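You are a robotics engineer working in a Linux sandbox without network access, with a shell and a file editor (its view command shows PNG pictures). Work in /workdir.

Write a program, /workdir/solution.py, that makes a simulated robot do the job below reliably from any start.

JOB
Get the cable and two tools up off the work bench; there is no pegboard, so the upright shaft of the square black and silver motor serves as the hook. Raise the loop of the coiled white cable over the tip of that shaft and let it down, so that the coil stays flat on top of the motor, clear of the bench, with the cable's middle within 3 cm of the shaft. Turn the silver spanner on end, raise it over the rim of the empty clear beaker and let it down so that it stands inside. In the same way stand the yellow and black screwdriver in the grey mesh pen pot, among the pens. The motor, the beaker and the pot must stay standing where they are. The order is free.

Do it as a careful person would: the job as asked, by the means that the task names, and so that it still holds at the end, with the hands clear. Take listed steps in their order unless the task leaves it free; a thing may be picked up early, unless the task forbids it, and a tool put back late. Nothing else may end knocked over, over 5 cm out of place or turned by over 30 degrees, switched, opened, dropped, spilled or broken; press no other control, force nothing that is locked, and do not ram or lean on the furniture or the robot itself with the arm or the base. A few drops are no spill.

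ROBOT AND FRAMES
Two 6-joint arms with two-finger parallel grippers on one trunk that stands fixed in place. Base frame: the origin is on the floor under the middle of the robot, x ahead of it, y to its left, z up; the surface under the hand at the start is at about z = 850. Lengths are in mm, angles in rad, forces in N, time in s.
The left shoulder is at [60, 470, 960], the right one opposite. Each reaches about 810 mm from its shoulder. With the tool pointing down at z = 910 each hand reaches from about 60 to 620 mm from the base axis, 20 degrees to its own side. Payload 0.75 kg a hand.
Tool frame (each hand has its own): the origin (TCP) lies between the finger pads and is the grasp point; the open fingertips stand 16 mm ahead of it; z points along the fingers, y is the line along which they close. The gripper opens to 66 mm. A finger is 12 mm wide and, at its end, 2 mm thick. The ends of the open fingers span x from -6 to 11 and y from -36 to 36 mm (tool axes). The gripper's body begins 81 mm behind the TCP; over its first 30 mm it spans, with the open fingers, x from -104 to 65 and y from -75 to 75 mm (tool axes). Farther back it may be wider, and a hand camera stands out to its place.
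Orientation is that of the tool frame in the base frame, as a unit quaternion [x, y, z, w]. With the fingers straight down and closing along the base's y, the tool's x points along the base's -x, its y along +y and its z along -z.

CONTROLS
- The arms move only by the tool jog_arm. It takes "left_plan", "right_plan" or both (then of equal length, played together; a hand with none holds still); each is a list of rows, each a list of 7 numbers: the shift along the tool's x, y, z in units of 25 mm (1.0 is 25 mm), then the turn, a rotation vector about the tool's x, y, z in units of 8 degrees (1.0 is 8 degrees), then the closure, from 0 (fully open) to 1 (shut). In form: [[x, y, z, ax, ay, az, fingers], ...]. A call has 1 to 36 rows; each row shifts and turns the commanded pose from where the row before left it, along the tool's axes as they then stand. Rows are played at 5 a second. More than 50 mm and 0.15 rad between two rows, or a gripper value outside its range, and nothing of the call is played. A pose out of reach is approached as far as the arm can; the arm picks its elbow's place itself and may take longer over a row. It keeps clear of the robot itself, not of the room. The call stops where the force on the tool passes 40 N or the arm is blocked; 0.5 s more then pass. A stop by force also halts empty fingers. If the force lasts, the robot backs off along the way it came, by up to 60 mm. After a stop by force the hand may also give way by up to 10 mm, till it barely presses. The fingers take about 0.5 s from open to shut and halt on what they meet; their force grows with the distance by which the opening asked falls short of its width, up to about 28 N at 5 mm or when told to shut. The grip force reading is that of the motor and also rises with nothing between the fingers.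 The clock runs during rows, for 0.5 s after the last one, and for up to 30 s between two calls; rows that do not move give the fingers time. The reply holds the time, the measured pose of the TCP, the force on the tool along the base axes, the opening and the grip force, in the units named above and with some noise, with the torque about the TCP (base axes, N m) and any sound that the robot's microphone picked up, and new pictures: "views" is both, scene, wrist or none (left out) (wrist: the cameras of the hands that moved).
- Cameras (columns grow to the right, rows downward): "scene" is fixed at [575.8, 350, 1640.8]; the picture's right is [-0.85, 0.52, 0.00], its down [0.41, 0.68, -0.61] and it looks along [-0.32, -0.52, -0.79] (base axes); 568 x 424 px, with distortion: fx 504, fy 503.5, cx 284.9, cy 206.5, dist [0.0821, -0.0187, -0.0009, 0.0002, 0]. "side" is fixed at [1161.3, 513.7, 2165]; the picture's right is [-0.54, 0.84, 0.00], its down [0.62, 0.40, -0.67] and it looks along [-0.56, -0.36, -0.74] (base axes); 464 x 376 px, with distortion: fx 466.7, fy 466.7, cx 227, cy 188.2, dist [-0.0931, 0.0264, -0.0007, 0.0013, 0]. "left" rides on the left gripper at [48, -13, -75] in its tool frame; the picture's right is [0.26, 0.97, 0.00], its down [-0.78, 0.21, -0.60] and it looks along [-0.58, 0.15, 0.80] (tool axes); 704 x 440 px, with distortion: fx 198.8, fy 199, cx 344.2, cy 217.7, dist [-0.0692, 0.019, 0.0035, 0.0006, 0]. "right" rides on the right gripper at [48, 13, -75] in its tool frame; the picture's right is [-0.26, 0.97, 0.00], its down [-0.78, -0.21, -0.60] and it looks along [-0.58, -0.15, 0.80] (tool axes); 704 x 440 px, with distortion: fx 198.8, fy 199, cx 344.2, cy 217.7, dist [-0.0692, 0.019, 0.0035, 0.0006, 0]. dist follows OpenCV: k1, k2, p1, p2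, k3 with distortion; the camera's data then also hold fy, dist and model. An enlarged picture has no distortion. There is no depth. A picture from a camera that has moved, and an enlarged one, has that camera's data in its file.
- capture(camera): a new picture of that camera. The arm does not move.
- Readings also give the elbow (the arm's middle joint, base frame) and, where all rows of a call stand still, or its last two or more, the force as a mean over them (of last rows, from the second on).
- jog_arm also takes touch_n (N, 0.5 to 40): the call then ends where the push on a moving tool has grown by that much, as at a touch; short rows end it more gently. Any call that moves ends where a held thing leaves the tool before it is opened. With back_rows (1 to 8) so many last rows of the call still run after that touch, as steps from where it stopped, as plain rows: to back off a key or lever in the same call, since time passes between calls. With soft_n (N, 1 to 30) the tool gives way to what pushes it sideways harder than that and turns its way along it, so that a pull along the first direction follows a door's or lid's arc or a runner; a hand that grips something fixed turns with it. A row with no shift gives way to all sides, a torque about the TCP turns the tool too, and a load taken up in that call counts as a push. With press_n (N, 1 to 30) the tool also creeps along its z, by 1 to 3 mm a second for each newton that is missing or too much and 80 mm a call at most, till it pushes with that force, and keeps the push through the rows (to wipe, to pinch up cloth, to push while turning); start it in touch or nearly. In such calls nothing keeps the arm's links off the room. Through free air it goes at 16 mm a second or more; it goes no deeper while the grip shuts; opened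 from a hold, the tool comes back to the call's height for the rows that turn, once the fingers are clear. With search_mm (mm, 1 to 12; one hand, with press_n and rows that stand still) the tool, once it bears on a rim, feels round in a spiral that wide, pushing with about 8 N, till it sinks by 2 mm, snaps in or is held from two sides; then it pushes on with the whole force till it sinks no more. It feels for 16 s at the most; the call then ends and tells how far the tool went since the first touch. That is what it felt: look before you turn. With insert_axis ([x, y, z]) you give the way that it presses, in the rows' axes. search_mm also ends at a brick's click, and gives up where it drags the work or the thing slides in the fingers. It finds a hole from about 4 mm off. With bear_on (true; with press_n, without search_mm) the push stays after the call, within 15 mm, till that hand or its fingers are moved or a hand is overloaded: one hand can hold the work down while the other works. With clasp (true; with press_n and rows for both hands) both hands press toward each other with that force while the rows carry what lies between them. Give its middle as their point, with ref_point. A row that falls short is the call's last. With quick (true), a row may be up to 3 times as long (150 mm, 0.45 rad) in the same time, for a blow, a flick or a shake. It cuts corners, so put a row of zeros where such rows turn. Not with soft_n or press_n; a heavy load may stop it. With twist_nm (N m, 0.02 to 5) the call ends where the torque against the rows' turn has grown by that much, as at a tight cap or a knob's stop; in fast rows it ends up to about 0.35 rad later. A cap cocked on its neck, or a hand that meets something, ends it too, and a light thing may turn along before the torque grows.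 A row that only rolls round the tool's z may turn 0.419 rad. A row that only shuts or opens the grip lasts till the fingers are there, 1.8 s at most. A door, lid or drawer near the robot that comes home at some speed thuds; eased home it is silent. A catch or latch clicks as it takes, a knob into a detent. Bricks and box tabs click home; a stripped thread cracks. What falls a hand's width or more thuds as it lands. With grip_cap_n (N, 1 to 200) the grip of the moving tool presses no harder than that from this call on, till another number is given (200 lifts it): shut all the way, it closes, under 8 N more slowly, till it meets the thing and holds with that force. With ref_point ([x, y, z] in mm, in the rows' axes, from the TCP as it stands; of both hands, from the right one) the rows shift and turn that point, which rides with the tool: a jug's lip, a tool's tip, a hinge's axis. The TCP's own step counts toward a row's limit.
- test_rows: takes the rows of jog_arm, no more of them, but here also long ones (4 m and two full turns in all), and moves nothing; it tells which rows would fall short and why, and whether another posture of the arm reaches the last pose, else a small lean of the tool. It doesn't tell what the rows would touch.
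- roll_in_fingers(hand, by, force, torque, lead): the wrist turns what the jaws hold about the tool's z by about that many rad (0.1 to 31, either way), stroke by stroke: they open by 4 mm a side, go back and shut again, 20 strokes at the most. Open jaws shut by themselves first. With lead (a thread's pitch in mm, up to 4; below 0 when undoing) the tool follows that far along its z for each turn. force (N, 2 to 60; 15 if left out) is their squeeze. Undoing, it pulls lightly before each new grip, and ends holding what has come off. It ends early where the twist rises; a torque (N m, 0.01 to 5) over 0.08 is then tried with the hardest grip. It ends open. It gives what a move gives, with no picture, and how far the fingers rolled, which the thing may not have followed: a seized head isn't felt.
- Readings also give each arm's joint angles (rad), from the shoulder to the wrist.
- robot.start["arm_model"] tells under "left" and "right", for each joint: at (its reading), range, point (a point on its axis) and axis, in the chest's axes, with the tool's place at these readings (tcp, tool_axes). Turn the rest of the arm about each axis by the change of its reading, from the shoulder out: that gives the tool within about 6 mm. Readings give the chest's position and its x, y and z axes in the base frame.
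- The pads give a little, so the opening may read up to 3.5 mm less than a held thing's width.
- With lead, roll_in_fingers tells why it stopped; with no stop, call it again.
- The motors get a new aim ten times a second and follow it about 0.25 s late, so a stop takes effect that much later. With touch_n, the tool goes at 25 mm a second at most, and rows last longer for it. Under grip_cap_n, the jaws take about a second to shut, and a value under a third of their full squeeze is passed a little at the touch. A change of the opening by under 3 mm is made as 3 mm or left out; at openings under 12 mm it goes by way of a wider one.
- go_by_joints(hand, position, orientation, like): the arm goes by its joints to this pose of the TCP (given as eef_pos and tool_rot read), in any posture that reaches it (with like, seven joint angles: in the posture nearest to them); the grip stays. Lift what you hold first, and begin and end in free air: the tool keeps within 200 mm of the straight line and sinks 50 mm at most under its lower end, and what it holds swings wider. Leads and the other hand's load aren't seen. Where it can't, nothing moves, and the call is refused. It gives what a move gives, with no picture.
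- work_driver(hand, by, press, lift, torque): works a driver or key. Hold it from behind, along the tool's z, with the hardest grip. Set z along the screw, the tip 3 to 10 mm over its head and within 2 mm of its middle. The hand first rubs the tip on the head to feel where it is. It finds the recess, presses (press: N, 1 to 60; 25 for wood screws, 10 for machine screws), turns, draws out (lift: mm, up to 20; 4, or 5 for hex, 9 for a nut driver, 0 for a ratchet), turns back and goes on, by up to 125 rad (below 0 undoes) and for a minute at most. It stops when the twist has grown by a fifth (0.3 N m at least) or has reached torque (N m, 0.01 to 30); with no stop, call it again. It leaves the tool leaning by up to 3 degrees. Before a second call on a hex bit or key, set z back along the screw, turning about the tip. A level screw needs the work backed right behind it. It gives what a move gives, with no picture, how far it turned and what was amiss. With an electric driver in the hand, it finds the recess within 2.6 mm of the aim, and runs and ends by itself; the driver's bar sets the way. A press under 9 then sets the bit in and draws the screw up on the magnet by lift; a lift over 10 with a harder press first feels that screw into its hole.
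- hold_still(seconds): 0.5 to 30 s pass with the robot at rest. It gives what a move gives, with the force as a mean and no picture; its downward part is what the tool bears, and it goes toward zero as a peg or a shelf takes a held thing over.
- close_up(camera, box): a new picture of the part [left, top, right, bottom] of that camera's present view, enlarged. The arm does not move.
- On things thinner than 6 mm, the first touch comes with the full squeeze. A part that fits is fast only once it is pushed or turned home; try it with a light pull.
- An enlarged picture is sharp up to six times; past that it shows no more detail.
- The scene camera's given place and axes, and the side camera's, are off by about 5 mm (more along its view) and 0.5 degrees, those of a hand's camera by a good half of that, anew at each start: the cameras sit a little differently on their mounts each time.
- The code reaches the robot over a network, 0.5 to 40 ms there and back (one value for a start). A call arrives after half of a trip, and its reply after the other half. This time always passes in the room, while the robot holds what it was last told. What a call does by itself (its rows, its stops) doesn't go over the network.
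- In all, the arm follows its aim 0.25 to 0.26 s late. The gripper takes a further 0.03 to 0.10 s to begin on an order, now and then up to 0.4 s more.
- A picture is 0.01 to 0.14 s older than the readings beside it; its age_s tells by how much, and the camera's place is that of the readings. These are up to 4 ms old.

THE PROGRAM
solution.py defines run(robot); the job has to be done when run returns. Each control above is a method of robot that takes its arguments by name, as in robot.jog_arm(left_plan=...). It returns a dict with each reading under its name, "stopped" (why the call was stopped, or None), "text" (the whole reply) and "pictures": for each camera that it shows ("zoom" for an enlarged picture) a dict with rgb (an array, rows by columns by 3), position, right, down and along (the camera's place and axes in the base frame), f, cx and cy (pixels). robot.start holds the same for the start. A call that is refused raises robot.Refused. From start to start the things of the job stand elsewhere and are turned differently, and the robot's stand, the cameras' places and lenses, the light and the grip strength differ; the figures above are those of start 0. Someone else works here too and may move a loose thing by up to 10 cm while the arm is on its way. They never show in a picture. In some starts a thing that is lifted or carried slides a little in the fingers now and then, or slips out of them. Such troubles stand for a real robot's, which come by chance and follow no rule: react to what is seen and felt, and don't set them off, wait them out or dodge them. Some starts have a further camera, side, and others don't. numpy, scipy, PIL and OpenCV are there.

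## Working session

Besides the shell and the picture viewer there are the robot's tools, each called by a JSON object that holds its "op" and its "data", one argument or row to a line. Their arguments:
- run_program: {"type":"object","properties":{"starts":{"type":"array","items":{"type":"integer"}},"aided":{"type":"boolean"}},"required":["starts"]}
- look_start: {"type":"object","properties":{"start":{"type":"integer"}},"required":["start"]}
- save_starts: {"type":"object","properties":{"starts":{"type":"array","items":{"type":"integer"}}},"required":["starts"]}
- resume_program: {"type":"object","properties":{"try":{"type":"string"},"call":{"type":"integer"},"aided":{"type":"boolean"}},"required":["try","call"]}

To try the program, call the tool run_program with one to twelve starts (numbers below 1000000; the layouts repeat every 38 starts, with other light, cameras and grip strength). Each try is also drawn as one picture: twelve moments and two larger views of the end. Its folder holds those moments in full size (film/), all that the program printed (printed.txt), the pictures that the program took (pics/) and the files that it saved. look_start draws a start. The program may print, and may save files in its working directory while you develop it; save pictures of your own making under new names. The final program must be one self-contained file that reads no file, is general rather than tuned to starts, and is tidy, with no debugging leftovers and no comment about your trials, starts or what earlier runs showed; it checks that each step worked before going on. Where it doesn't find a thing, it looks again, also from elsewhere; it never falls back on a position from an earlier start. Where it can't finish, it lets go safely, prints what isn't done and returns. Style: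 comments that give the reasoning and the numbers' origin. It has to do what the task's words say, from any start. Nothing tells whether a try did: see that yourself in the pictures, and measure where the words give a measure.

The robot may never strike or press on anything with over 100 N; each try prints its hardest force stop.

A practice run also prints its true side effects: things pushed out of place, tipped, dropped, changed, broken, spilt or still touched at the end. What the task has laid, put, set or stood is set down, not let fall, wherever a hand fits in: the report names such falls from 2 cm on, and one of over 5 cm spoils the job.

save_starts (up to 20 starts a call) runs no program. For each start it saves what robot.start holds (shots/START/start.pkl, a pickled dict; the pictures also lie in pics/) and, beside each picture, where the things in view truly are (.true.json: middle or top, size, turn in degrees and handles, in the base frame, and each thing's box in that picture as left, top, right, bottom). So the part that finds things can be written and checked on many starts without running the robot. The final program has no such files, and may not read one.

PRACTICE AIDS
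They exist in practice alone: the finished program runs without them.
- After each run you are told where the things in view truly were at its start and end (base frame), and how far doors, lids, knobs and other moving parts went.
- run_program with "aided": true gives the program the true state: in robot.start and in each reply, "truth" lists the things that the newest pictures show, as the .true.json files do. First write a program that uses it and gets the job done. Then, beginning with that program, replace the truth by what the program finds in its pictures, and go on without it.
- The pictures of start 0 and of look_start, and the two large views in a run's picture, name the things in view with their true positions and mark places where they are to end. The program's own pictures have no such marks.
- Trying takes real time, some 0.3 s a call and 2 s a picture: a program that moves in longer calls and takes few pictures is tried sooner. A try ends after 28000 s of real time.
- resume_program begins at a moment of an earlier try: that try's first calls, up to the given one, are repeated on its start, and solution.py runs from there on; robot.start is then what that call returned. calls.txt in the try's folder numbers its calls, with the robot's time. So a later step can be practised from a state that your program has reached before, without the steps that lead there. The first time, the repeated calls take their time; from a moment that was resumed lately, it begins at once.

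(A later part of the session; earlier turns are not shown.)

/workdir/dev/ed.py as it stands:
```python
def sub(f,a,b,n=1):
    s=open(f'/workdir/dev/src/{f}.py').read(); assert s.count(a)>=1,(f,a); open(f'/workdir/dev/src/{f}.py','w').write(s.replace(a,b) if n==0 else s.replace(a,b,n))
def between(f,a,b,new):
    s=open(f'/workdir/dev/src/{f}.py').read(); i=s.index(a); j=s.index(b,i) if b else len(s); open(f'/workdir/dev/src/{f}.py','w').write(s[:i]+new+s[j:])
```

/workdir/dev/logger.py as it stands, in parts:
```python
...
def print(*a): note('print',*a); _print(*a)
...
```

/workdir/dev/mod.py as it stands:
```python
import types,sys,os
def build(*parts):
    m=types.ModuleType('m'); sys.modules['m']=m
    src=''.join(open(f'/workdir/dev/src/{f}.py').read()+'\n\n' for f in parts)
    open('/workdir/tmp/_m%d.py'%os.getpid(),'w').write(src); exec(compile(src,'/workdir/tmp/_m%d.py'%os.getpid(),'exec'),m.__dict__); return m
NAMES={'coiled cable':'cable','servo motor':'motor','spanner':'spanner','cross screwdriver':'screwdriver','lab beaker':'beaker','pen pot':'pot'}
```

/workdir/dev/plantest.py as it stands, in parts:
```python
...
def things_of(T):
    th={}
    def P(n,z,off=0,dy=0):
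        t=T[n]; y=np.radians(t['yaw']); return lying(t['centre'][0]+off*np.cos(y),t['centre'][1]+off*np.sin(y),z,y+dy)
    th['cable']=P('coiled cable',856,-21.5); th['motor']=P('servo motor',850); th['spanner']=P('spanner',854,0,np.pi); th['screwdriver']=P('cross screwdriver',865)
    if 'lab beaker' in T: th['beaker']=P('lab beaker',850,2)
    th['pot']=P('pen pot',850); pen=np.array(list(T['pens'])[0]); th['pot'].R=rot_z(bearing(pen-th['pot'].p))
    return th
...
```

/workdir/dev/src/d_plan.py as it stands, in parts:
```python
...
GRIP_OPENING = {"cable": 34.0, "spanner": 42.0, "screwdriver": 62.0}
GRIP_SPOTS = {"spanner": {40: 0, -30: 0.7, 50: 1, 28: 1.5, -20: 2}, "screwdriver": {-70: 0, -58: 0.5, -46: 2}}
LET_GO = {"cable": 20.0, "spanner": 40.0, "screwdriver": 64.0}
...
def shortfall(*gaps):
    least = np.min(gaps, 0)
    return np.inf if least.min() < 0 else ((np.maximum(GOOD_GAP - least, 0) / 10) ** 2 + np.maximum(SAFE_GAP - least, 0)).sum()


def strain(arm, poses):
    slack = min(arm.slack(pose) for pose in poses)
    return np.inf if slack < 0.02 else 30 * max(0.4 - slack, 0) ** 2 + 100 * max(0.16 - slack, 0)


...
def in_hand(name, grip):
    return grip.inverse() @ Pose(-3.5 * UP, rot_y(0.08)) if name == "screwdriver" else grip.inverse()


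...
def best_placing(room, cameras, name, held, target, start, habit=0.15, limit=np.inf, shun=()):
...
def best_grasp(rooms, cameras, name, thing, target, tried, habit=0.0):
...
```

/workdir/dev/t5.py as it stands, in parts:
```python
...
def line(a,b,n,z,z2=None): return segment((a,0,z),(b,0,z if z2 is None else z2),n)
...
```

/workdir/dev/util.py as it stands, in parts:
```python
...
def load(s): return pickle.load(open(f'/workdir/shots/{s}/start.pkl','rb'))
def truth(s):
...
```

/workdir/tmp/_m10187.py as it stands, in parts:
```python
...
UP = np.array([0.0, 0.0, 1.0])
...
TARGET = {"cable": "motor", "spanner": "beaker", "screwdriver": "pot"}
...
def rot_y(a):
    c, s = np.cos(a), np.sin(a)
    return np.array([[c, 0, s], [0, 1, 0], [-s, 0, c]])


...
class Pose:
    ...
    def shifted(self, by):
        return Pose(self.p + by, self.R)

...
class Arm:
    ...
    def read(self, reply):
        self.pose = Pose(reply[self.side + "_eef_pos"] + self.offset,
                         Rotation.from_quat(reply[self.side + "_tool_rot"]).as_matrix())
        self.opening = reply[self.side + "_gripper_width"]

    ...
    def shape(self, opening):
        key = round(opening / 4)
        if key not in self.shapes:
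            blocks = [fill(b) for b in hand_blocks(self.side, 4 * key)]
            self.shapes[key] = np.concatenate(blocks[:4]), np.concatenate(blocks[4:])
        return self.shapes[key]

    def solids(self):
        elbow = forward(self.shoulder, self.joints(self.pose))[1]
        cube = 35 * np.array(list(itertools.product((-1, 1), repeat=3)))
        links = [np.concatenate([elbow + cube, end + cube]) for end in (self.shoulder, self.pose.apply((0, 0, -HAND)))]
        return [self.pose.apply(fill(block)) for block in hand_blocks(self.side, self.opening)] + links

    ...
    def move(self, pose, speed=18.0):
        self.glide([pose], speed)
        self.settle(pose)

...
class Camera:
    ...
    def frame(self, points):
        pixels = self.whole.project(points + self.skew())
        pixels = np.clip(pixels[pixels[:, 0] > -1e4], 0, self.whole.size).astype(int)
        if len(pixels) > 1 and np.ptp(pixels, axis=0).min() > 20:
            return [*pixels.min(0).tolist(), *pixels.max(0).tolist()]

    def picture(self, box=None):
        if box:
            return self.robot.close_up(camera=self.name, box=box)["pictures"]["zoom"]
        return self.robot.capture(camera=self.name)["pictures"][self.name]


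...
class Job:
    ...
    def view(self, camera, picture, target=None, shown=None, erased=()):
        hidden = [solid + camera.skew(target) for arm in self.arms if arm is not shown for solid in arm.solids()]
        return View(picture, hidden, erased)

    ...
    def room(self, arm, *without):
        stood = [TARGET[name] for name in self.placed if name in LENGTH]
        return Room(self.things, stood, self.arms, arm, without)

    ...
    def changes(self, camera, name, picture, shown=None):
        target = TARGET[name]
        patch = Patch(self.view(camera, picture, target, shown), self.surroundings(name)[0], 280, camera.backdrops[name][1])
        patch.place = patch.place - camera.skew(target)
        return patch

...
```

```bash
cd /workdir/dev; cat > spot.py <<'EOF'
import sys; sys.argv=[sys.argv[0],'2','0','s']
from plantest import *
import m
G=m.grasps
def one2(s):
    S=load(s); J=Job(types.SimpleNamespace(start=S)); J.things=th=things_of(truth(s))
    if 'beaker' not in th: return '-'
    for a in J.arms: a.pose=a.aim=a.parked
    eyes=J.eyes; n='spanner'
    for k in('cable',):
        if TARGET[k] in th: th[k]=Pose(th[TARGET[k]].p+77*UP,th[k].R if k=='cable' else rot_y(1.57)); J.placed.add(k)
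    out=[]
    for spot in (50,40,30,-30,-22):
        m.GRIP_SPOTS['spanner']={spot:0}
        try:
            arm,grip=m.best_grasp([J.room(a,n) for a in J.arms],eyes,n,th[n],th['beaker'],[])
            tool=th[n]@grip; room=J.room(arm,n)
            c0=[c for c,g in G(n) if np.allclose(g.R,grip.R) and np.allclose(g.p,grip.p)][0]
            gaps=np.min([room.gaps(tool.shifted(l*UP),42) for l in(0,35,70,105)],0)
            st=strain(arm,[tool,tool.shifted(60*UP)])
            pl=best_placing(room,eyes,n,in_hand(n,grip),th['beaker'],tool)
            out.append('g%2d/%2d d%2d/%2d =%4.1f'%(*gaps,*room.gaps(pl.down,40),c0+st+pl.cost+shortfall(gaps)))
        except Setback: out.append('%-19s'%'none')
    return '%2d '%s+' | '.join(out)
with mp.Pool(2) as p:
    for r in p.imap(one2,range(38)): print(r,flush=True)
EOF
time python spot.py
```

```text
 0 g50/17 d29/54 = 2.2 | g50/17 d19/45 = 3.2 | g50/17 d12/64 = 5.9 | g50/17 d12/50 = 6.8 | g50/12 d 7/42 =10.6
 1 g17/14 d 8/35 =11.3 | g10/16 d10/28 =10.6 | g19/17 d 2/39 =18.3 | g50/45 d15/52 = 4.1 | g50/38 d 7/51 = 7.1
 2 g50/17 d29/54 = 2.2 | g50/17 d19/48 = 3.3 | g50/17 d12/50 = 5.8 | g20/45 d12/50 = 5.4 | g20/40 d 4/48 =12.1
 3 g30/ 8 d35/88 = 6.6 | g26/ 8 d26/79 = 6.9 | g28/ 8 d17/83 = 9.0 | g19/40 d17/52 = 5.1 | g13/40 d 9/45 = 9.4
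 4 g23/75 d29/54 = 0.9 | g23/81 d19/45 = 2.0 | g24/77 d12/42 = 4.4 | g45/26 d15/52 = 3.3 | g40/31 d 7/44 = 6.1
 5 none                | none                | none                | g27/30 d16/69 = 3.9 | g21/35 d 8/61 = 7.3
 6 g18/24 d29/54 = 2.1 | g18/24 d19/45 = 3.2 | g18/48 d15/50 = 5.2 | g41/85 d15/52 = 3.2 | g39/85 d 7/45 = 6.2
 7 g36/29 d35/34 = 1.1 | g34/35 d26/43 = 2.0 | g36/27 d16/33 = 3.8 | g50/17 d12/46 = 6.3 | g50/ 8 d 7/74 =12.0
 8 g30/59 d35/71 = 1.5 | g25/49 d25/62 = 2.0 | g27/57 d16/69 = 4.2 | g 0/17 d12/45 =21.9 | g 0/ 8 d 7/49 =28.1
 9 g50/17 d29/63 = 2.1 | g50/17 d19/62 = 3.2 | g50/17 d12/54 = 5.7 | g50/17 d12/50 = 7.1 | g41/14 d 7/42 =10.0
10 g 1/ 8 d 8/45 =27.2 | g 0/12 d10/57 =24.3 | g 0/17 d12/51 =22.3 | g28/17 d12/51 = 5.7 | g32/ 8 d 7/58 =10.9
11 g26/58 d18/40 = 2.7 | g20/79 d19/50 = 3.0 | g27/85 d12/40 = 4.7 | g50/85 d15/52 = 3.5 | g50/85 d 7/44 = 6.4
12 g 2/22 d26/22 =16.6 | g 6/11 d10/28 =17.4 | g 2/16 d10/35 =22.2 | g45/17 d10/35 = 7.9 | g50/ 8 d 8/25 =11.9
13 g50/24 d29/54 = 0.7 | g50/24 d19/45 = 1.7 | g50/49 d15/50 = 3.8 | g50/85 d15/52 = 3.3 | g50/85 d 7/49 = 6.2
14 g27/41 d29/59 = 1.2 | g35/48 d19/50 = 2.1 | g29/40 d15/50 = 3.8 | g50/85 d15/52 = 3.5 | g50/85 d 7/44 = 6.4
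15 g39/89 d29/67 = 0.4 | g34/82 d25/62 = 1.3 | g39/85 d15/68 = 3.1 | g50/85 d15/52 = 3.3 | g50/85 d 7/69 = 6.3
16 g48/89 d29/67 = 0.7 | g50/85 d25/71 = 1.5 | g46/85 d15/68 = 3.3 | g22/24 d12/58 = 4.8 | g22/20 d 7/55 = 8.2
17 g15/27 d29/54 = 2.5 | g25/37 d19/55 = 1.6 | g32/47 d12/42 = 3.9 | g50/85 d15/52 = 3.4 | g50/85 d 7/54 = 6.3
18 g21/47 d29/54 = 1.6 | g24/57 d19/46 = 2.0 | g25/46 d15/52 = 3.7 | g12/86 d12/42 = 8.0 | g 7/85 d 7/49 =12.0
19 g50/89 d29/56 = 0.7 | g50/85 d25/62 = 1.5 | g50/85 d15/52 = 3.4 | g28/62 d15/52 = 3.1 | g32/70 d 7/56 = 6.0
20 g22/20 d29/54 = 1.7 | g22/24 d19/56 = 2.2 | g23/23 d15/58 = 4.6 | g36/85 d15/58 = 3.3 | g32/85 d 7/56 = 6.2
21 g22/ 8 d36/72 = 7.8 | g13/ 8 d27/62 =10.2 | g 3/ 8 d17/52 =20.8 | g 7/40 d17/52 =10.3 | none               
22 g50/17 d29/52 = 2.9 | g50/17 d19/43 = 4.0 | g50/17 d12/47 = 6.5 | g44/17 d12/47 = 5.7 | g34/11 d 7/56 = 9.5
23 g10/46 d 8/42 =11.1 | g 6/37 d10/55 =11.9 | g 2/24 d12/48 =18.4 | g50/85 d15/52 = 3.7 | g50/85 d 7/56 = 6.5
24 g10/ 8 d36/82 =11.1 | g 2/24 d19/45 =15.6 | g 2/24 d12/42 =18.1 | g 8/74 d12/42 = 8.7 | g 4/73 d 4/34 =21.4
25 g22/12 d18/79 = 6.6 | g15/17 d19/86 = 5.4 | g24/17 d12/83 = 6.1 | g39/17 d12/50 = 7.0 | g50/12 d 7/55 =11.7
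26 g 2/19 d29/89 =15.7 | g 2/17 d19/58 =17.3 | g 2/17 d12/42 =19.8 | g37/17 d12/79 = 5.7 | g45/ 8 d 7/78 =10.8
27 g12/41 d18/49 = 5.4 | g22/43 d10/50 = 5.3 | g20/51 d12/44 = 5.5 | g50/74 d15/52 = 3.3 | g50/72 d 7/54 = 6.2
28 g50/17 d26/71 = 3.2 | g50/17 d19/71 = 3.9 | g50/17 d12/80 = 6.3 | g38/44 d15/73 = 3.4 | g39/37 d 7/69 = 6.3
29 g50/89 d29/54 = 0.5 | g50/85 d25/74 = 1.3 | g50/85 d15/55 = 3.2 | g50/85 d15/73 = 3.3 | g50/85 d 7/70 = 6.3
30 g16/24 d29/54 = 2.5 | g17/32 d19/56 = 3.2 | g16/26 d15/57 = 5.1 | g50/85 d15/57 = 3.7 | g44/85 d 7/56 = 6.7
31 g29/24 d29/54 = 1.0 | g26/24 d19/45 = 2.1 | g28/32 d15/50 = 4.2 | g27/85 d15/52 = 3.5 | g26/85 d 7/44 = 6.5
32 g 2/24 d26/22 =16.5 | g 4/37 d10/49 =18.0 | g 2/24 d10/49 =21.1 | g14/66 d12/25 = 9.4 | g 8/68 d 7/53 =13.3
33 g20/40 d36/72 = 3.4 | g13/40 d27/62 = 5.3 | g 8/40 d17/52 = 8.9 | g40/ 8 d16/33 = 9.5 | g33/ 8 d 8/25 =12.5
-
35 g50/17 d29/58 = 2.0 | g50/17 d19/58 = 3.1 | g49/17 d12/51 = 5.6 | g 2/17 d12/51 =19.7 | g 3/17 d 4/42 =24.5
36 g50/17 d29/54 = 2.1 | g50/17 d19/59 = 3.2 | g44/17 d12/42 = 5.7 | g 2/17 d12/42 =19.7 | g 2/17 d 4/34 =26.3
37 g13/24 d29/54 = 3.5 | g18/27 d26/73 = 3.9 | g18/24 d17/73 = 6.3 | g36/85 d15/52 = 3.5 | g31/85 d 7/46 = 6.4
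real	0m27.115s
user	0m52.371s
sys	0m0.127s
```

```bash
cd /workdir/dev; python - <<'EOF'
from ed import *
sub('d_plan','{40: 0, -30: 0.7, 50: 1, 28: 1.5, -20: 2}','{40: 0, -30: 0.7, 30: 0.7, -22: 2, 48: 3}')
EOF
cp -r src src_v21
cat > src/a_geom.py <<'EOF'
"""Lay the coiled cable over the motor's shaft, stand the spanner in the beaker and the screwdriver in the pen pot.

The cameras give no depth, but each thing has a known shape and rests on the bench, so it is found by sliding a model
of that shape over the pictures. The fixed cameras are off by about 5 mm and the arms' readings by some millimetres and
degrees, which is more than a grip allows. So every fine move is made relative to what is seen or felt:
  - the fingers are aimed by the hand's own camera,
  - a carried thing is aimed by finding it and its target in the same picture,
  - heights come from touch: the hand creeps down with a light push until it rests.
Each step is checked. One that fails raises Setback; what is held is then put back and the thing is tried afresh.

Lengths are in mm and angles in rad, in the base frame unless said otherwise.
"""
import itertools
from dataclasses import dataclass

import cv2
import numpy as np
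from scipy.spatial import ConvexHull
from scipy.spatial.transform import Rotation

# ----------------------------------------------------------------------------------------------------------------------
# Geometry of the things and of the robot
# ----------------------------------------------------------------------------------------------------------------------

BENCH = 850.0  # height of the bench top, as the task gives it
UP = np.array([0.0, 0.0, 1.0])

# Measured sizes of the things. A lying thing has its origin in its middle (the cable: in the middle of its coil) and
# its x toward the cable's plugs, the spanner's ring or the screwdriver's tip. A standing thing has it under its axis.
RING_R, RING_TUBE = 30.0, 5.5  # radius of the coil, and half the thickness of its windings
RING_TO_MIDDLE = 21.5  # the plugs stick out on one side, which puts the cable's middle this far from the coil's
MOTOR_H, SHAFT_H = 70.0, 94.0  # top of the motor's body and tip of its shaft, above the bench
RIM_H, FLOOR = 96.0, 4.0  # rim and inner floor of the beaker and of the pot, which agree within 2 mm
LENGTH = {"spanner": 172.0, "screwdriver": 204.0}
REST = {"cable": 6.0, "spanner": 4.0, "screwdriver": 15.0}  # height of the origin above what the thing lies on
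TARGET = {"cable": "motor", "spanner": "beaker", "screwdriver": "pot"}


def unit(v):
    return v / np.linalg.norm(v, axis=-1, keepdims=True)


def level(angle):
    """The level unit vector with this bearing."""
    return np.array([np.cos(angle), np.sin(angle), 0.0])


def bearing(v):
    return np.arctan2(v[1], v[0])


def rot_y(a):
    c, s = np.cos(a), np.sin(a)
    return np.array([[c, 0, s], [0, 1, 0], [-s, 0, c]])


def rot_z(a):
    c, s = np.cos(a), np.sin(a)
    return np.array([[c, -s, 0], [s, c, 0], [0, 0, 1]])


def turn(vector):
    return Rotation.from_rotvec(vector).as_matrix()


def turn_between(a, b):
    """The rotation vector that takes orientation a to b."""
    return Rotation.from_matrix(b @ a.T).as_rotvec()


def flat_distance(a, b):
    return np.linalg.norm((a - b)[:2])


@dataclass
class Pose:
    """A place p and an orientation R. In a @ b, b is given in the frame of a."""
    p: np.ndarray
    R: np.ndarray

    def __matmul__(self, other):
        return Pose(self.p + self.R @ other.p, self.R @ other.R)

    def inverse(self):
        return Pose(-self.R.T @ self.p, self.R.T)

    def apply(self, points):
        return self.p + np.asarray(points, float) @ self.R.T

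    def shifted(self, by):
        return Pose(self.p + by, self.R)

    def toward(self, other, t):
        return Pose(self.p + t * (other.p - self.p), turn(t * turn_between(self.R, other.R)) @ self.R)


def stride(a, b):
    """Length of a move. A radian counts as 240 mm, so that a 35 mm row stays under jog_arm's limit of 0.15 rad."""
    return max(np.linalg.norm(b.p - a.p), 240 * np.linalg.norm(turn_between(a.R, b.R))) + 1e-6


def long_end(name, held):
    """Which end of a tool (+1 or -1 along its x) goes down. `held` is the tool's pose in the hand's frame.

    The screwdriver goes in tip first; the spanner with the end that is farther from the fingers.
    """
    return 1 if name == "screwdriver" or held.R[:, 0] @ held.p > 0 else -1


def tool_ends(name, held):
    """The end that goes down and the one that stays up, in the tool's own frame."""
    return np.outer((1, -1), (long_end(name, held) * LENGTH[name] / 2, 0, 0))


def pivoted(name, held, droop, swing=0.0):
    """`held` after the tool's long end has sunk by `droop` and swung aside by `swing` between the pads.

    The fingertips, 16 mm ahead of the TCP, stand on the bench at the grip, so the hinge is REST short of them.
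    """
    hinge = np.array([0, 0, 16 - REST[name]])
    R = rot_z(swing) @ rot_y(-np.sign(long_end(name, held) * held.R[0, 0]) * droop)
    return Pose(hinge - R @ hinge, R) @ held


def pen_rods():
    """The three pens, fanned out against the pot's rim. A pen swings at a touch, so its 5 mm radius is padded."""
    return [(15.5 * level(a) + FLOOR * UP, 41 * level(a) + 144 * UP, 14) for a in np.radians([0, 120, 240])]


# What the arms must keep clear of, as cylinders (one end, other end, radius) round the measured shapes.
# A tool that stands in its pot may lean any way, so all the room that it could take up is kept free.
BODY = {
    "cable": [((0, 0, -6), (0, 0, 8), 35), ((35, 12, 0), (88, 12, 0), 7), ((35, -12, 0), (88, -12, 0), 7)],
    "spanner": [((-87, 0, 0), (87, 0, 0), 6), ((-73, 0, -3), (-73, 0, 4), 15), ((77, 0, -3), (77, 0, 5), 11)],
    "screwdriver": [((-102, 0, 0), (6, 0, 0), 17), ((6, 0, 0), (102, 0, 0), 3)],
    "motor": [((0, 0, 0), (0, 0, MOTOR_H), 38), ((0, 0, 0), (0, 0, SHAFT_H), 4)],
    "beaker": [((0, 0, 0), (0, 0, 95), 38)],
    "pot": [((0, 0, 0), (0, 0, 98), 41)] + pen_rods(),
    "stood tool": [((0, 0, 95), (0, 0, 195), 70)],
}


def rods(name, pose):
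    return [(pose.apply(a), pose.apply(b), r) for a, b, r in BODY[name]]


def rod_distance(points, rod):
    """Distance of each point from a cylinder, below zero inside it."""
    a, b, radius = rod
    length = np.linalg.norm(b - a)
    offset = points - (a + b) / 2
    along = offset @ ((b - a) / length)
    radial = np.sqrt(np.maximum((offset ** 2).sum(-1) - along ** 2, 0)) - radius
    axial = np.abs(along) - length / 2
    return np.hypot(np.maximum(radial, 0), np.maximum(axial, 0)) + np.minimum(np.maximum(radial, axial), 0)


def carried_balls(name):
    """A carried thing as balls (x, y, z, radius) in its own frame. The cable's last four are its plugs."""
    if name == "cable":
        ring = [(*RING_R * level(a), RING_TUBE) for a in np.arange(12) * np.pi / 6]
        return np.array(ring + [(x, y, 0, 6) for x in (58, 80) for y in (-13, 13)])
    half = LENGTH[name] / 2
    return np.array([(x, 0, 0, (17 if x < 11 else 3) if name == "screwdriver" else 10)
                     for x in np.linspace(-half + 10, half - 4, 12)])


# Link lengths and joint ranges from the robot's arm_model. The elbow is offset, which kinks the upper arm. The ranges
# are drawn in a little, and at the elbow and the wrist's bend further, to stay away from the singular straight poses.
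UPPER_ARM, FOREARM, HAND, KINK = 305.9, 300.0, 199.7, 0.1974
JOINT_LOW = np.array([-3.05, -1.81, 0.55, -3.05, 0.2, -3.05])
JOINT_HIGH = np.array([3.05, 1.22, 2.75, 3.05, 2.19, 3.05])


def forward(shoulder, q):
    """The pose of the TCP and the place of the elbow at these six joint angles."""
    heading = rot_z(q[0])
    elbow = shoulder + UPPER_ARM * (heading @ rot_y(q[1] + KINK))[:, 2]
    forearm = heading @ rot_y(q[1] + q[2])
    R = forearm @ rot_z(q[3]) @ rot_y(q[4]) @ rot_z(q[5])
    return Pose(elbow + FOREARM * forearm[:, 2] + HAND * R[:, 2], R), elbow


def inverse(shoulder, pose):
    """The joint angles for a pose of the TCP, elbow up. The three wrist axes meet in a point, so it is closed form."""
    w = pose.p - HAND * pose.R[:, 2] - shoulder
    bend = np.arccos(np.clip((w @ w - UPPER_ARM ** 2 - FOREARM ** 2) / (2 * UPPER_ARM * FOREARM), -1, 1))
    lift = (np.arctan2(np.hypot(w[0], w[1]), w[2]) - KINK
            - np.arctan2(FOREARM * np.sin(bend), UPPER_ARM + FOREARM * np.cos(bend)))
    M = (rot_z(bearing(w)) @ rot_y(lift + bend + KINK)).T @ pose.R
    return np.array([bearing(w), lift, bend + KINK, np.arctan2(M[1, 2], M[0, 2]),
                     np.arccos(np.clip(M[2, 2], -1, 1)), np.arctan2(M[2, 1], -M[2, 0])])


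def joint_room(q):
    """How far the tightest joint is from the end of its range; below zero if the pose is out of reach."""
    return min((q - JOINT_LOW).min(), (JOINT_HIGH - q).min())


def pointing(heading, lean=0.0, flipped=False):
    """Orientation with the fingers down, leaning toward `heading` and closing across it."""
    return rot_z(heading) @ rot_y(np.pi - lean) @ rot_z(np.pi * flipped)


def hand_blocks(side, opening):
    """The hand as blocks of eight corners in the tool frame, from the task's figures and the hand's outline.

    In order: two blocks for each finger, the rail that they run on, the camera, the long side of the body, the wrist.
    A block spans two rectangles, each given as (least x, greatest x, least y, greatest y, z).
    """
    def block(*ends):
        return np.array([[x, y, end[4]] for end in ends for x in end[:2] for y in end[2:4]], float)

    blocks = []
    for sign in (1, -1):
        tip, root = sign * (opening / 2 + np.array([[0, 2], [0, 21]]))
        blocks += [block((-5, 7, *tip, 16), (-29, 31, *root, -50)),
                   block((-29, 31, *root, -50), (-24, 26, *root, -81))]
    y = 13 if side == "right" else -13
    return blocks + [block((-27, 27, -75, 75, -81), (-27, 27, -75, 75, -106)),
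                     block((46, 65, y - 9, y + 9, -73), (27, 65, y - 9, y + 9, -95)),
                     block((-104, -60, -22, 22, -88), (-104, -25, -22, 22, -132)),
                     block((-25, 25, -30, 30, -106), (-25, 25, -30, 30, -220))]


def fill(block, spacing=16):
    """Points throughout a block, so close together that not even a pen's padded rod passes between them."""
    corners = block.reshape(2, 2, 2, 3)
    weights = []
    for direction in range(3):
        edge = np.linalg.norm(np.diff(corners, axis=direction), axis=-1).max()
        t = np.linspace(0, 1, int(edge / spacing) + 2)
        weights.append(np.stack([1 - t, t], 1))
    return np.einsum("ai,bj,ck,ijkx->abcx", *weights, corners).reshape(-1, 3)
EOF
cat > src/b_see.py <<'EOF'
# ----------------------------------------------------------------------------------------------------------------------
# Seeing
# ----------------------------------------------------------------------------------------------------------------------

# The cues that a picture is turned into, each running from -1 or 0 to 1:
#   EDGE, EDGE_ACROSS  strength and direction of an edge, as the cosine and sine of twice its angle
#   LIGHT              lighter or darker than the bench
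#   SHINE, SHADE       a thin light or dark line: polished steel, the rim of the mesh pot, the rim of the glass
#   YELLOW, CAP        the colour of the screwdriver's handle, and of a pen's red or blue cap
#   NEW                differs from an earlier picture of the same view
EDGE, EDGE_ACROSS, LIGHT, SHINE, SHADE, YELLOW, CAP, NEW = range(8)
OFF_PICTURE = -1e5  # stands for the pixel of a point that a camera cannot see


def silhouette(project, shape, solids):
    """A mask of the pixels that these convex solids cover."""
    mask = np.zeros(shape, np.uint8)
    for points in solids:
        pixels = project(points)
        pixels = pixels[pixels[:, 0] > OFF_PICTURE]
        if len(pixels) > 2:
            cv2.fillConvexPoly(mask, cv2.convexHull(pixels.round().astype(np.int32)), 1)
    return mask


def disc(radius):
    return cv2.getStructuringElement(cv2.MORPH_ELLIPSE, (2 * round(radius) + 1,) * 2)


def blur(image, sigma):
    return cv2.GaussianBlur(image, (0, 0), sigma)


class View:
    """A picture with its camera. What lies behind the `hidden` solids is left out of all scores.

    The `erased` solids are painted over with the colour round them, as if they had been taken away.
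    """

    def __init__(self, picture, hidden=(), erased=()):
        self.rgb = picture["rgb"]
        self.place = np.array(picture["position"], float)
        self.axes = np.array([picture[key] for key in ("right", "down", "along")], float)
        self.focal = np.array([picture["f"], picture.get("fy", picture["f"])])
        self.centre = np.array([picture["cx"], picture["cy"]])
        self.dist = picture.get("dist", np.zeros(5))
        self.size = np.array(self.rgb.shape[1::-1])
        self.clear = 1 - silhouette(self.project, self.rgb.shape[:2], hidden)
        if len(erased):
            gone = silhouette(self.project, self.rgb.shape[:2], erased)[..., None]
            self.rgb = np.where(gone, cv2.medianBlur(self.rgb, 121), self.rgb)  # a window wider than a tool is thick

    def project(self, points):
        """Pixels of points, by OpenCV's lens model."""
        seen = (np.asarray(points, float) - self.place) @ self.axes.T
        x, y = np.moveaxis(seen[..., :2] / np.maximum(seen[..., 2:], 1e-3), -1, 0)
        k1, k2, p1, p2, k3 = self.dist
        r2 = x * x + y * y
        gain = 1 + r2 * (k1 + r2 * (k2 + r2 * k3))
        bent = np.stack([x * gain + 2 * p1 * x * y + p2 * (r2 + 2 * x * x),
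                         y * gain + 2 * p2 * x * y + p1 * (r2 + 2 * y * y)], -1)
        # Beyond about 1.5 times the corner's radius the polynomial may fold back into the picture.
        limit = 2.2 * ((np.maximum(self.centre, self.size - self.centre) / self.focal) ** 2).sum()
        return np.where((r2 < limit)[..., None], self.centre + self.focal * bent, OFF_PICTURE)


def cues(log, earlier, clear, grain):
    """The cue maps of a picture with `grain` mm to a pixel.

    Colours come as logarithms and are taken relative to the bench, which fills most of the picture, so that neither
    brightness nor colour cast matters. Each cue starts above the cameras' grain (about 0.02) and saturates at a
    moderate contrast, so that the faint outline of the glass counts nearly as much as a bold one. With an `earlier`
    picture only edges that have changed count, which takes the background out.
    """
    usual = (log[clear] if clear.any() else log[0])[::7]
    bright = edged = blur(log.mean(2), 0.7)
    new = np.zeros_like(bright)
    if earlier is not None:
        change = blur(log - earlier, 0.8)
        # Broad changes are shadows or exposure. The median filter that finds them needs bytes: 200 steps to a unit.
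        change -= cv2.medianBlur(np.clip(128.5 + 200 * change, 0, 255).astype(np.uint8), 61) / np.float32(200) - 0.64
        edged = change.mean(2)
        new = np.clip((np.sqrt((change ** 2).mean(2)) - 0.03) / 0.15, 0, 1)
    gx, gy = (cv2.Sobel(edged, cv2.CV_32F, *order, scale=1 / 8) for order in ((1, 0), (0, 1)))
    xx, yy, xy = (blur(product, 0.9) for product in (gx * gx, gy * gy, gx * gy))
    energy = xx + yy + 0.02 ** 2
    light = np.tanh((bright - np.median(usual.mean(1))) / 0.5)
    shine, shade = (np.tanh(cv2.morphologyEx(bright, hat, disc(4 / grain)) / 0.1)  # lines up to 8 mm wide
                    for hat in (cv2.MORPH_TOPHAT, cv2.MORPH_BLACKHAT))
    r, g, b = np.moveaxis(blur(log, 1.0) - np.median(usual - usual.mean(1, keepdims=True), 0), -1, 0)
    yellow = np.clip((g - b - np.abs(r - g - 0.1) - 0.1) / 0.25, 0, 1)  # red and green alike, blue well below
    cap = np.clip((np.maximum(r - np.maximum(g, b), b - r) - 0.15) / 0.25, 0, 1)
    return (xx - yy) / energy, 2 * xy / energy, light, shine, shade, yellow, cap, new


class Patch:
    """The cues within `radius` of a point, as an ideal camera would see them that looks straight at it.

    A pixel covers 1 to 1.8 mm there whatever the camera, so the same models and filters serve for all of them.
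    """

    def __init__(self, view, centre, radius, earlier=None):
        self.place = view.place
        along = unit(centre - view.place)
        right = unit(np.cross(view.axes[1], along))
        self.axes = np.array([right, np.cross(along, right), along])
        distance = np.linalg.norm(centre - view.place)
        grain = np.clip(distance / view.focal[0], 1.0, 1.8)
        self.focal, self.half = distance / grain, int(radius / grain)
        steps = np.arange(-self.half, self.half + 1) / self.focal
        rays = along + steps[None, :, None] * right + steps[:, None, None] * self.axes[1]

        def resample(source):
            pixels = source.project(source.place + rays).astype(np.float32)
            shrink = source.focal[0] / self.focal
            rgb = blur(source.rgb, 0.4 * shrink) if shrink > 1.3 else source.rgb  # against aliasing
            rgb = cv2.remap(rgb, pixels, None, cv2.INTER_LINEAR, borderMode=cv2.BORDER_REPLICATE)
            clear = cv2.erode(cv2.remap(source.clear, pixels, None, cv2.INTER_NEAREST), np.ones((5, 5), np.uint8))
            return np.log(rgb + np.float32(12)), clear > 0  # the 12 keeps the grain of black parts small

        log, clear = resample(view)
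        earlier, was_clear = resample(earlier) if earlier else (None, True)
        clear &= was_clear
        clear[[0, -1]] = clear[:, [0, -1]] = False
        self.clear = clear.astype(np.float32)
        # The maps are stacked one under the other, so that a single look-up reads all cues of a model.
        self.cues = np.concatenate([cue * clear for cue in cues(log, earlier, clear, grain)]).astype(np.float32)

    def project(self, points):
        seen = (points - self.place) @ self.axes.T
        return (self.half + self.focal * seen[..., :2] / np.maximum(seen[..., 2:], 1)).astype(np.float32)

    def share(self, points):
        """The share of the points that is in the picture and not hidden by an arm."""
        return float(cv2.remap(self.clear, self.project(points)[None], None, cv2.INTER_NEAREST).mean())

    def score(self, model, R, places):
        """How well the model, turned by R, matches at each of these nearby places: 1 at best, about 0 on bare bench."""
        points, tangents = model.points @ R.T, model.tangents @ R.T
        rays = points + places.mean(0) - self.place
        # Offsets are taken square to the line of sight, which is where the outline of a round part lies.
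        across = unit(np.cross(tangents, rays) + 1e-9)
        points = points + model.offsets[:, None] * across + model.lifts[:, None] * np.cross(tangents, across)
        points, rays, tangents = points @ self.axes.T, rays @ self.axes.T, tangents @ self.axes.T
        # An edge counts as far as it runs the way that the model's line does in the picture.
        run = tangents[:, :2] * rays[:, 2:] - rays[:, :2] * tangents[:, 2:]
        double = 2 * np.arctan2(run[:, 1], run[:, 0])
        weights = model.weights * np.select([model.cues == EDGE, model.cues == EDGE_ACROSS],
                                            [-np.cos(double), -np.sin(double)], 1)
        origins, points = ((places - self.place) @ self.axes.T).astype(np.float32), points.astype(np.float32)
        scale = np.float32(self.focal) / np.maximum(origins[:, 2:] + points[:, 2], 1)
        u = (origins[:, :1] + points[:, 0]) * scale + self.half
        v = np.clip((origins[:, 1:2] + points[:, 1]) * scale + self.half, 0, 2 * self.half)
        v += (model.cues * (2 * self.half + 1)).astype(np.float32)
        return cv2.remap(self.cues, u, v, cv2.INTER_LINEAR) @ weights.astype(np.float32)


# Models are drawn with lines of spots. A spot is a point, the line's direction there, and the radius of the round part
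# that has the line for its axis (0 for a flat part).

def segment(a, b, count, thick=0):
    points = np.linspace(a, b, count)
    return [(point, unit(points[-1] - points[0]), thick) for point in points]


def axis(low, high, count, thick=0, y=0, z=0):
    return segment((low, y, z), (high, y, z), count, thick)


def circle(centre, radius, count, span=(0, 360)):
    angles = np.radians(span[0] + (np.arange(count) + 0.5) / count * (span[1] - span[0]))
    return [(centre + radius * level(a), level(a + np.pi / 2), 0) for a in angles]


def square(half, z, count):
    """The sides of a square, without its corners, which are chamfered on the motor."""
    corners = [half * 2 ** 0.5 * level(a) + z * UP for a in np.radians([45, 135, 225, 315, 45])]
    return [spot for a, b in zip(corners, corners[1:]) for spot in segment(a + (b - a) / 6, b + (a - b) / 6, count)]


def pens(low, high, count):
    return [spot for a, b, _ in pen_rods() for spot in segment(a + low * (b - a), a + high * (b - a), count)]


class Model:
    """What a thing looks like. It repeats after a turn of `period` degrees (0: it is round).

    Each part is a line of spots followed by marks (cue, offset, weight): that cue is expected `offset` mm to either
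    side of the line, or, with a weight below zero, speaks against the thing. The lines follow the measured shape. A
    mark weighs more the better it tells the thing from its surroundings; the weights are scaled to a best score of 1.
    """

    def __init__(self, period, *parts):
        rows = []
        for spots, *marks in parts:
            for cue, offset, weight in marks:
                sides = {-offset, offset}
                channels = (EDGE, EDGE_ACROSS) if cue == EDGE else (cue,)
                rows += [(*point, *tangent, side, max(thick ** 2 - side ** 2, 0) ** 0.5, channel,
                          weight / len(spots) / len(sides))
                         for (point, tangent, thick), side, channel in itertools.product(spots, sides, channels)]
        table = np.array(rows)
        self.points, self.tangents = table[:, :3], table[:, 3:6]
        self.offsets, self.lifts, self.cues = table[:, 6], table[:, 7], table[:, 8].astype(int)
        counted = (self.cues != EDGE_ACROSS) & (table[:, 9] > 0)
        self.weights = table[:, 9] / table[counted, 9].sum()
        self.outline = self.points[counted]
        self.reach = np.hypot(*self.outline[:, :2].T).max()
        self.period = np.radians(period)


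def handle(x):
    """The screwdriver's handle, ending at x: yellow at both ends, black between them, no yellow round it."""
    return [(axis(x - 93, x - 87, 2, 14), (YELLOW, 6, 2), (YELLOW, 24, -2)),
            (axis(x - 74, x - 28, 3, 15), (YELLOW, 0, -2.5)),
            (axis(x - 16, x, 2, 13), (YELLOW, 7, 3), (YELLOW, 21, -2)),
            (axis(x - 112, x + 16, 2), (YELLOW, 0, -1.5))]


# The things as they are on the bench.
MODELS = {
    # A white ring, and two white plugs side by side.
    "cable": Model(
        360,
        (circle((0, 0, 0), RING_R, 14, (-70, 250)), (EDGE, RING_TUBE, 3), (LIGHT, 0, 4), (LIGHT, 10, -4)),
        (axis(57, 71, 2, y=12.5) + axis(57, 71, 2, y=-12.5), (EDGE, 6, 1.2), (LIGHT, 0, 1.8), (LIGHT, 12, -1))),
    # A light, tapering shank that stops at both ends, a ring with a dark hole, and the two jaws.
    "spanner": Model(
        360,
        (segment((-52, 7.5, 0), (60, 5.2, 0), 7) + segment((-52, -7.5, 0), (60, -5.2, 0), 7), (EDGE, 0, 2)),
        (axis(-52, 60, 6), (LIGHT, 2, 1.5), (SHINE, 3, 1), (LIGHT, 11, -0.7), (EDGE, 19, -0.5), (YELLOW, 0, -2)),
        (axis(-115, -97, 2) + axis(97, 115, 2), (EDGE, 5, -0.7)),
        (circle((75.5, 0, 1), 8.5, 8, (-140, 140)), (EDGE, 0, 2), (SHINE, 0, 0.3)),
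        (circle((75.5, 0, 1), 2, 2), (SHINE, 0, -0.4), (SHADE, 0, 1)),
        (circle((-72, 0, 0), 12.5, 3, (50, 145)) + circle((-72, 0, 0), 12.5, 3, (-145, -50)),
         (EDGE, 0, 0.7), (SHINE, 0, 1.2), (LIGHT, 0, 0.3))),
    # After a slip the spanner can come to rest on its narrow side. It then shows as a thin bright line.
    "spanner on edge": Model(
        360,
        (segment((-48, 0, 16), (58, 0, 13), 9),
         (SHINE, 0, 3), (LIGHT, 0, 3), (LIGHT, 7, -2.5), (EDGE, 2, 2), (YELLOW, 0, -2)),
        (axis(-76, -64, 2, z=22) + axis(71, 79, 2, z=17), (SHINE, 1, 1.5), (LIGHT, 0, 0.5), (EDGE, 4, 1)),
        (axis(-110, -93, 3, z=14) + axis(93, 110, 3, z=14), (EDGE, 2, -1), (SHINE, 0, -1))),
    # The handle, and a thin bright blade.
    "screwdriver": Model(
        360,
        *handle(0),
        (axis(-75, -30, 4, 15), (LIGHT, 6, -0.5)),
        (axis(-85, -35, 4), (EDGE, 16.5, 0.8)),
        (axis(14, 82, 7), (EDGE, 2, 2.4), (SHINE, 0, 1.8))),
    # A silver square on a black body, and the shaft.
    "motor": Model(
        90,
        (square(27, MOTOR_H - 1, 3), (EDGE, 0, 4)),
        (square(21, MOTOR_H, 2), (LIGHT, 0, 3)),
        (square(34, MOTOR_H - 4, 2), (LIGHT, 0, -2)),
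        (square(27, 3, 2), (EDGE, 0, 1.5)),
        (square(24, 35, 2), (LIGHT, 0, -1)),
        (segment((0, 0, MOTOR_H + 5), (0, 0, SHAFT_H - 4), 2), (EDGE, 3.5, 1.3), (SHADE, 3, 0.7))),
    # Glass shows only as a thin dark rim, and faintly at its foot and sides.
    "beaker": Model(
        0,
        (circle((0, 0, 95), 34, 24), (EDGE, 0, 2.5), (SHADE, 0, 5), (SHADE, 4, -2.5), (SHINE, 0, -1)),
        (circle((0, 0, 2), 32, 12), (EDGE, 0, 1.2)),
        (segment((0, 0, 15), (0, 0, 80), 5), (EDGE, 32.5, 1.7), (SHADE, 32.5, 0.5))),
    # A bright rim, the foot, and three capped pens, whose bearing tells where the gaps between them are.
    "pot": Model(
        120,
        (circle((0, 0, 97), 39, 20), (EDGE, 0, 3), (SHINE, 0, 4), (SHINE, 4.5, -1.5)),
        (circle((0, 0, 3), 39, 12), (EDGE, 0, 2.5)),
        (pens(0.8, 0.95, 2), (CAP, 0, 3), (CAP, 10, -2), (EDGE, 4, 1.5), (LIGHT, 0, -1.5)),
        (pens(0.25, 0.65, 3), (EDGE, 3, 1.5), (LIGHT, 0, 1))),
}

# The things in the hand. On end, steel mirrors the room and may be as dark as the bench, so these models rest on what
# is NEW in the picture. The blank stretch beyond each end fixes where the tip is.
RAISED = {
    "cable": MODELS["cable"],
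    "spanner": Model(
        360,
        (segment((-52, 7, 0), (60, 5.2, 0), 7) + segment((-52, -7, 0), (60, -5.2, 0), 7), (EDGE, 1, 3)),
        (axis(-52, 60, 10), (NEW, 0, 4), (NEW, 13, -3)),
        (circle((75.5, 0, 1), 8.5, 8), (NEW, 0, 1.5)),
        (circle((-72, 0, 0), 11.5, 3, (50, 145)) + circle((-72, 0, 0), 11.5, 3, (-145, -50)), (NEW, 0, 1.5)),
        (axis(-114, -98, 3) + axis(98, 114, 3), (NEW, 0, -2), (NEW, 8, -2))),
    "screwdriver": Model(
        360,
        *handle(-6),
        (axis(22, 96, 8), (EDGE, 2, 2.5), (NEW, 0, 2.5), (NEW, 8, -2), (YELLOW, 0, -2)),
        (axis(95, 100, 2), (NEW, 0, 1)),
        (axis(106, 116, 3), (NEW, 0, -1))),
}

# The tools as they stand in their pots, x downward: mainly the part that shows above the rim.
STOOD = {
    "spanner": Model(
        360,
        (axis(-55, -25, 5), (NEW, 0, 4), (NEW, 15, -3), (EDGE, 5, 2)),
        (axis(-80, -62, 4), (NEW, 5, 4), (NEW, 22, -3)),
        (axis(-15, 60, 6), (NEW, 0, 2), (EDGE, 5, 1)),
        (axis(-114, -98, 3), (NEW, 0, -2))),
    "screwdriver": Model(
        360,
        (axis(-95, -87, 2, 14), (YELLOW, 7, 3), (YELLOW, 26, -2)),
        (axis(-16, 0, 2, 13), (YELLOW, 6, 2)),
        (axis(-78, -24, 5), (NEW, 8, 2), (NEW, 25, -1.5), (EDGE, 16, 1))),
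}


def share(patch, model, pose):
    return patch.share(pose.apply(model.outline))


def grid(spans, steps):
    """All points of a regular grid from -span to +span along each axis."""
    axes = [np.arange(-int(span / step), int(span / step) + 1) * step for span, step in zip(spans, steps)]
    return np.stack(np.meshgrid(*axes, indexing="ij"), -1).reshape(-1, len(axes))


def fit(patches, model, pose, shift, twist, step=3.0, doubt=0.02):
    """The best score, summed over the patches, within +-shift and +-twist of `pose`, and the pose that has it.

    The first grid is about as fine as a cue is wide; two more halve the step. A pose at the window's border loses
    `doubt`, so that what the pictures leave open stays near the guess.
    """
    spans = np.array([*shift, *twist], float)
    steps = step * np.array([1, 1, 1, *[1 / model.reach] * 3])
    best, window = np.zeros(6), spans
    for _ in range(3):
        moves, turns = best[:3] + grid(window[:3], steps[:3]), best[3:] + grid(window[3:], steps[3:])
        scores = np.array([sum(patch.score(model, R, pose.p + moves) for patch in patches)
                           for R in turn(turns) @ pose.R])
        away = ((moves / (spans[:3] + 1e-9)) ** 2).sum(1) + ((turns / (spans[3:] + 1e-9)) ** 2).sum(1)[:, None]
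        k, n = np.unravel_index(np.argmax(scores - doubt * away), scores.shape)
        best = np.concatenate([moves[n], turns[k]])
        window, steps = 1.01 * steps * (spans > 0), steps / 2
    return float(scores[k, n]), Pose(pose.p + best[:3], turn(best[3:]) @ pose.R)


def search(patch, model, centre, spans, count=8):
    """The best (score, pose) pairs of a thing that is level and turned any way within +-spans of `centre`.

    The area is cut into tiles of up to +-72 mm, across which the line of sight hardly changes. In each the three best
    separate peaks of a coarse grid (4 mm; 6 mm at the model's far end) are kept, and the best of all are refined.
    """
    found = []
    step = 6.0 / model.reach
    yaws = np.linspace(0, model.period, int(model.period / step) + 1, endpoint=False)
    tiles = np.ceil(np.array(spans) / 72).astype(int)
    half = np.array(spans) / tiles
    for i, j in np.ndindex(*tiles):
        places = centre + (*((2 * np.array([i, j]) + 1 - tiles) * half), 0) + grid((*(half + 2), 0), (4, 4, 1))
        if patch.share(places[::37]) == 0:
            continue
        scores = np.array([patch.score(model, rot_z(yaw), places) for yaw in yaws])
        best, turned = scores.max(0), scores.argmax(0)
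        for _ in range(3):
            n = best.argmax()
            found.append((best[n], Pose(places[n], rot_z(yaws[turned[n]]))))
            best[np.linalg.norm(places - places[n], axis=1) < 12] = -1
    found.sort(key=lambda item: -item[0])
    twist = (0, 0, step if model.period else 0)
    refined = [fit([patch], model, pose, (4, 4, 0), twist, 2.0, 0) for _, pose in found[:count]]
    return sorted(refined, key=lambda item: -item[0])


def find_hand(patches, tcp, solids, height):
    """The score of the hand's silhouette among what is NEW, and how far the hand is from where it is read.

    Six degrees of error over the hand's length and the cameras' own errors come to about 30 mm; 48 mm are searched.
    One camera cannot tell height from distance, so then `height`, the span searched upward and downward, is 0.
    """
    moves = grid((48, 48, height), (2, 2, 4))
    scores = -0.05 * ((moves / (48, 48, 20)) ** 2).sum(1)
    for patch in patches:
        # The fingers and their rail should be NEW, and a 9 pixel fringe round them should not.
        hand, whole = (silhouette(patch.project, patch.clear.shape, part) for part in (solids[:5], solids))
        fringe = cv2.dilate(hand, disc(9)) > whole
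        template = (hand / max(hand.sum(), 1) - fringe / max(fringe.sum(), 1)).astype(np.float32)
        new = np.split(patch.cues, 8)[NEW] - patch.clear / 2
        margin = 80  # pixels, enough for the longest of the moves
        match = cv2.matchTemplate(np.pad(new, margin), template, cv2.TM_CCORR)
        shifts = margin + patch.project(tcp + moves)[None] - patch.project(tcp)
        scores += cv2.remap(match, shifts, None, cv2.INTER_LINEAR)[0]
    return scores.max() / len(patches), moves[scores.argmax()]


def find_held(patches, name, tool, held, resting):
    """The score and pose of a tool in the hand at `tool`, where it was last known to sit at `held`.

    Between two flat pads a tool can pivot far and slide along itself, but hardly anything else, so only those are
    searched widely. Pivoting costs score, and more so once the tool is `resting` and half hidden in its pot.
    """
    model = (STOOD if resting and name == "screwdriver" else RAISED)[name]
    doubt = 0.8 if resting else 0.2
    height = 6 * (len(patches) > 1 and not resting)
    found = []
    moves = grid((20, 8, 8), (5, 4, 4))  # along the tool, then along the base's x and y
    away = 0.02 * ((moves / (20, 8, 8)) ** 2).sum(1)
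    for droop, swing in itertools.product(np.radians(np.arange(-72, 73, 4)), np.radians([-6, -3, 0, 3, 6])):
        slipped = pivoted(name, held, droop, swing)
        if long_end(name, held) * slipped.R[2, 0] > -0.6:  # any farther back, the long end would be in the hand's body
            pose = tool @ slipped
            places = pose.p + np.outer(moves[:, 0], pose.R[:, 0]) + moves[:, [1, 2, 0]] * (1, 1, 0)
            scores = sum(patch.score(model, pose.R, places) for patch in patches) - away - doubt * abs(droop)
            found.append((scores.max(), Pose(places[scores.argmax()], pose.R)))
    return fit(patches, model, max(found, key=lambda item: item[0])[1], (5, 5, height), (0.06, 0.06, 0.06))


def find_stood(patch, name, floor):
    """The best score of a tool that stands in the beaker or pot whose inner floor has its middle at `floor`.

    Only poses count that are inside the wall (radius 36 mm, and 5 mm for error) both at the tip and at the rim.
    """
    found = []
    depth = RIM_H - FLOOR
    feet = grid((36, 36, 0), (4, 4, 1))
    for heading, lean in np.radians(list(itertools.product(range(0, 360, 10), range(5, 46, 5)))):
        R = rot_z(heading) @ rot_y(lean + np.pi / 2)
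        lifted = max(depth - 72 / np.tan(lean), 0)  # leaning farther than the width allows, its tip is up the wall
        at_rim = feet + (depth - lifted) * np.tan(lean) * level(heading)
        inside = np.maximum(np.linalg.norm(feet, axis=1), np.linalg.norm(at_rim, axis=1)) < 41
        places = floor + feet[inside] + lifted * UP - LENGTH[name] / 2 * R[:, 0]
        scores = patch.score(STOOD[name], R, places)
        found.append((scores.max(), Pose(places[scores.argmax()], R)))
    return fit([patch], STOOD[name], max(found, key=lambda item: item[0])[1], (4, 4, 4), (0.06, 0.06, 0))[0]
EOF
```

```text
(no output)
```

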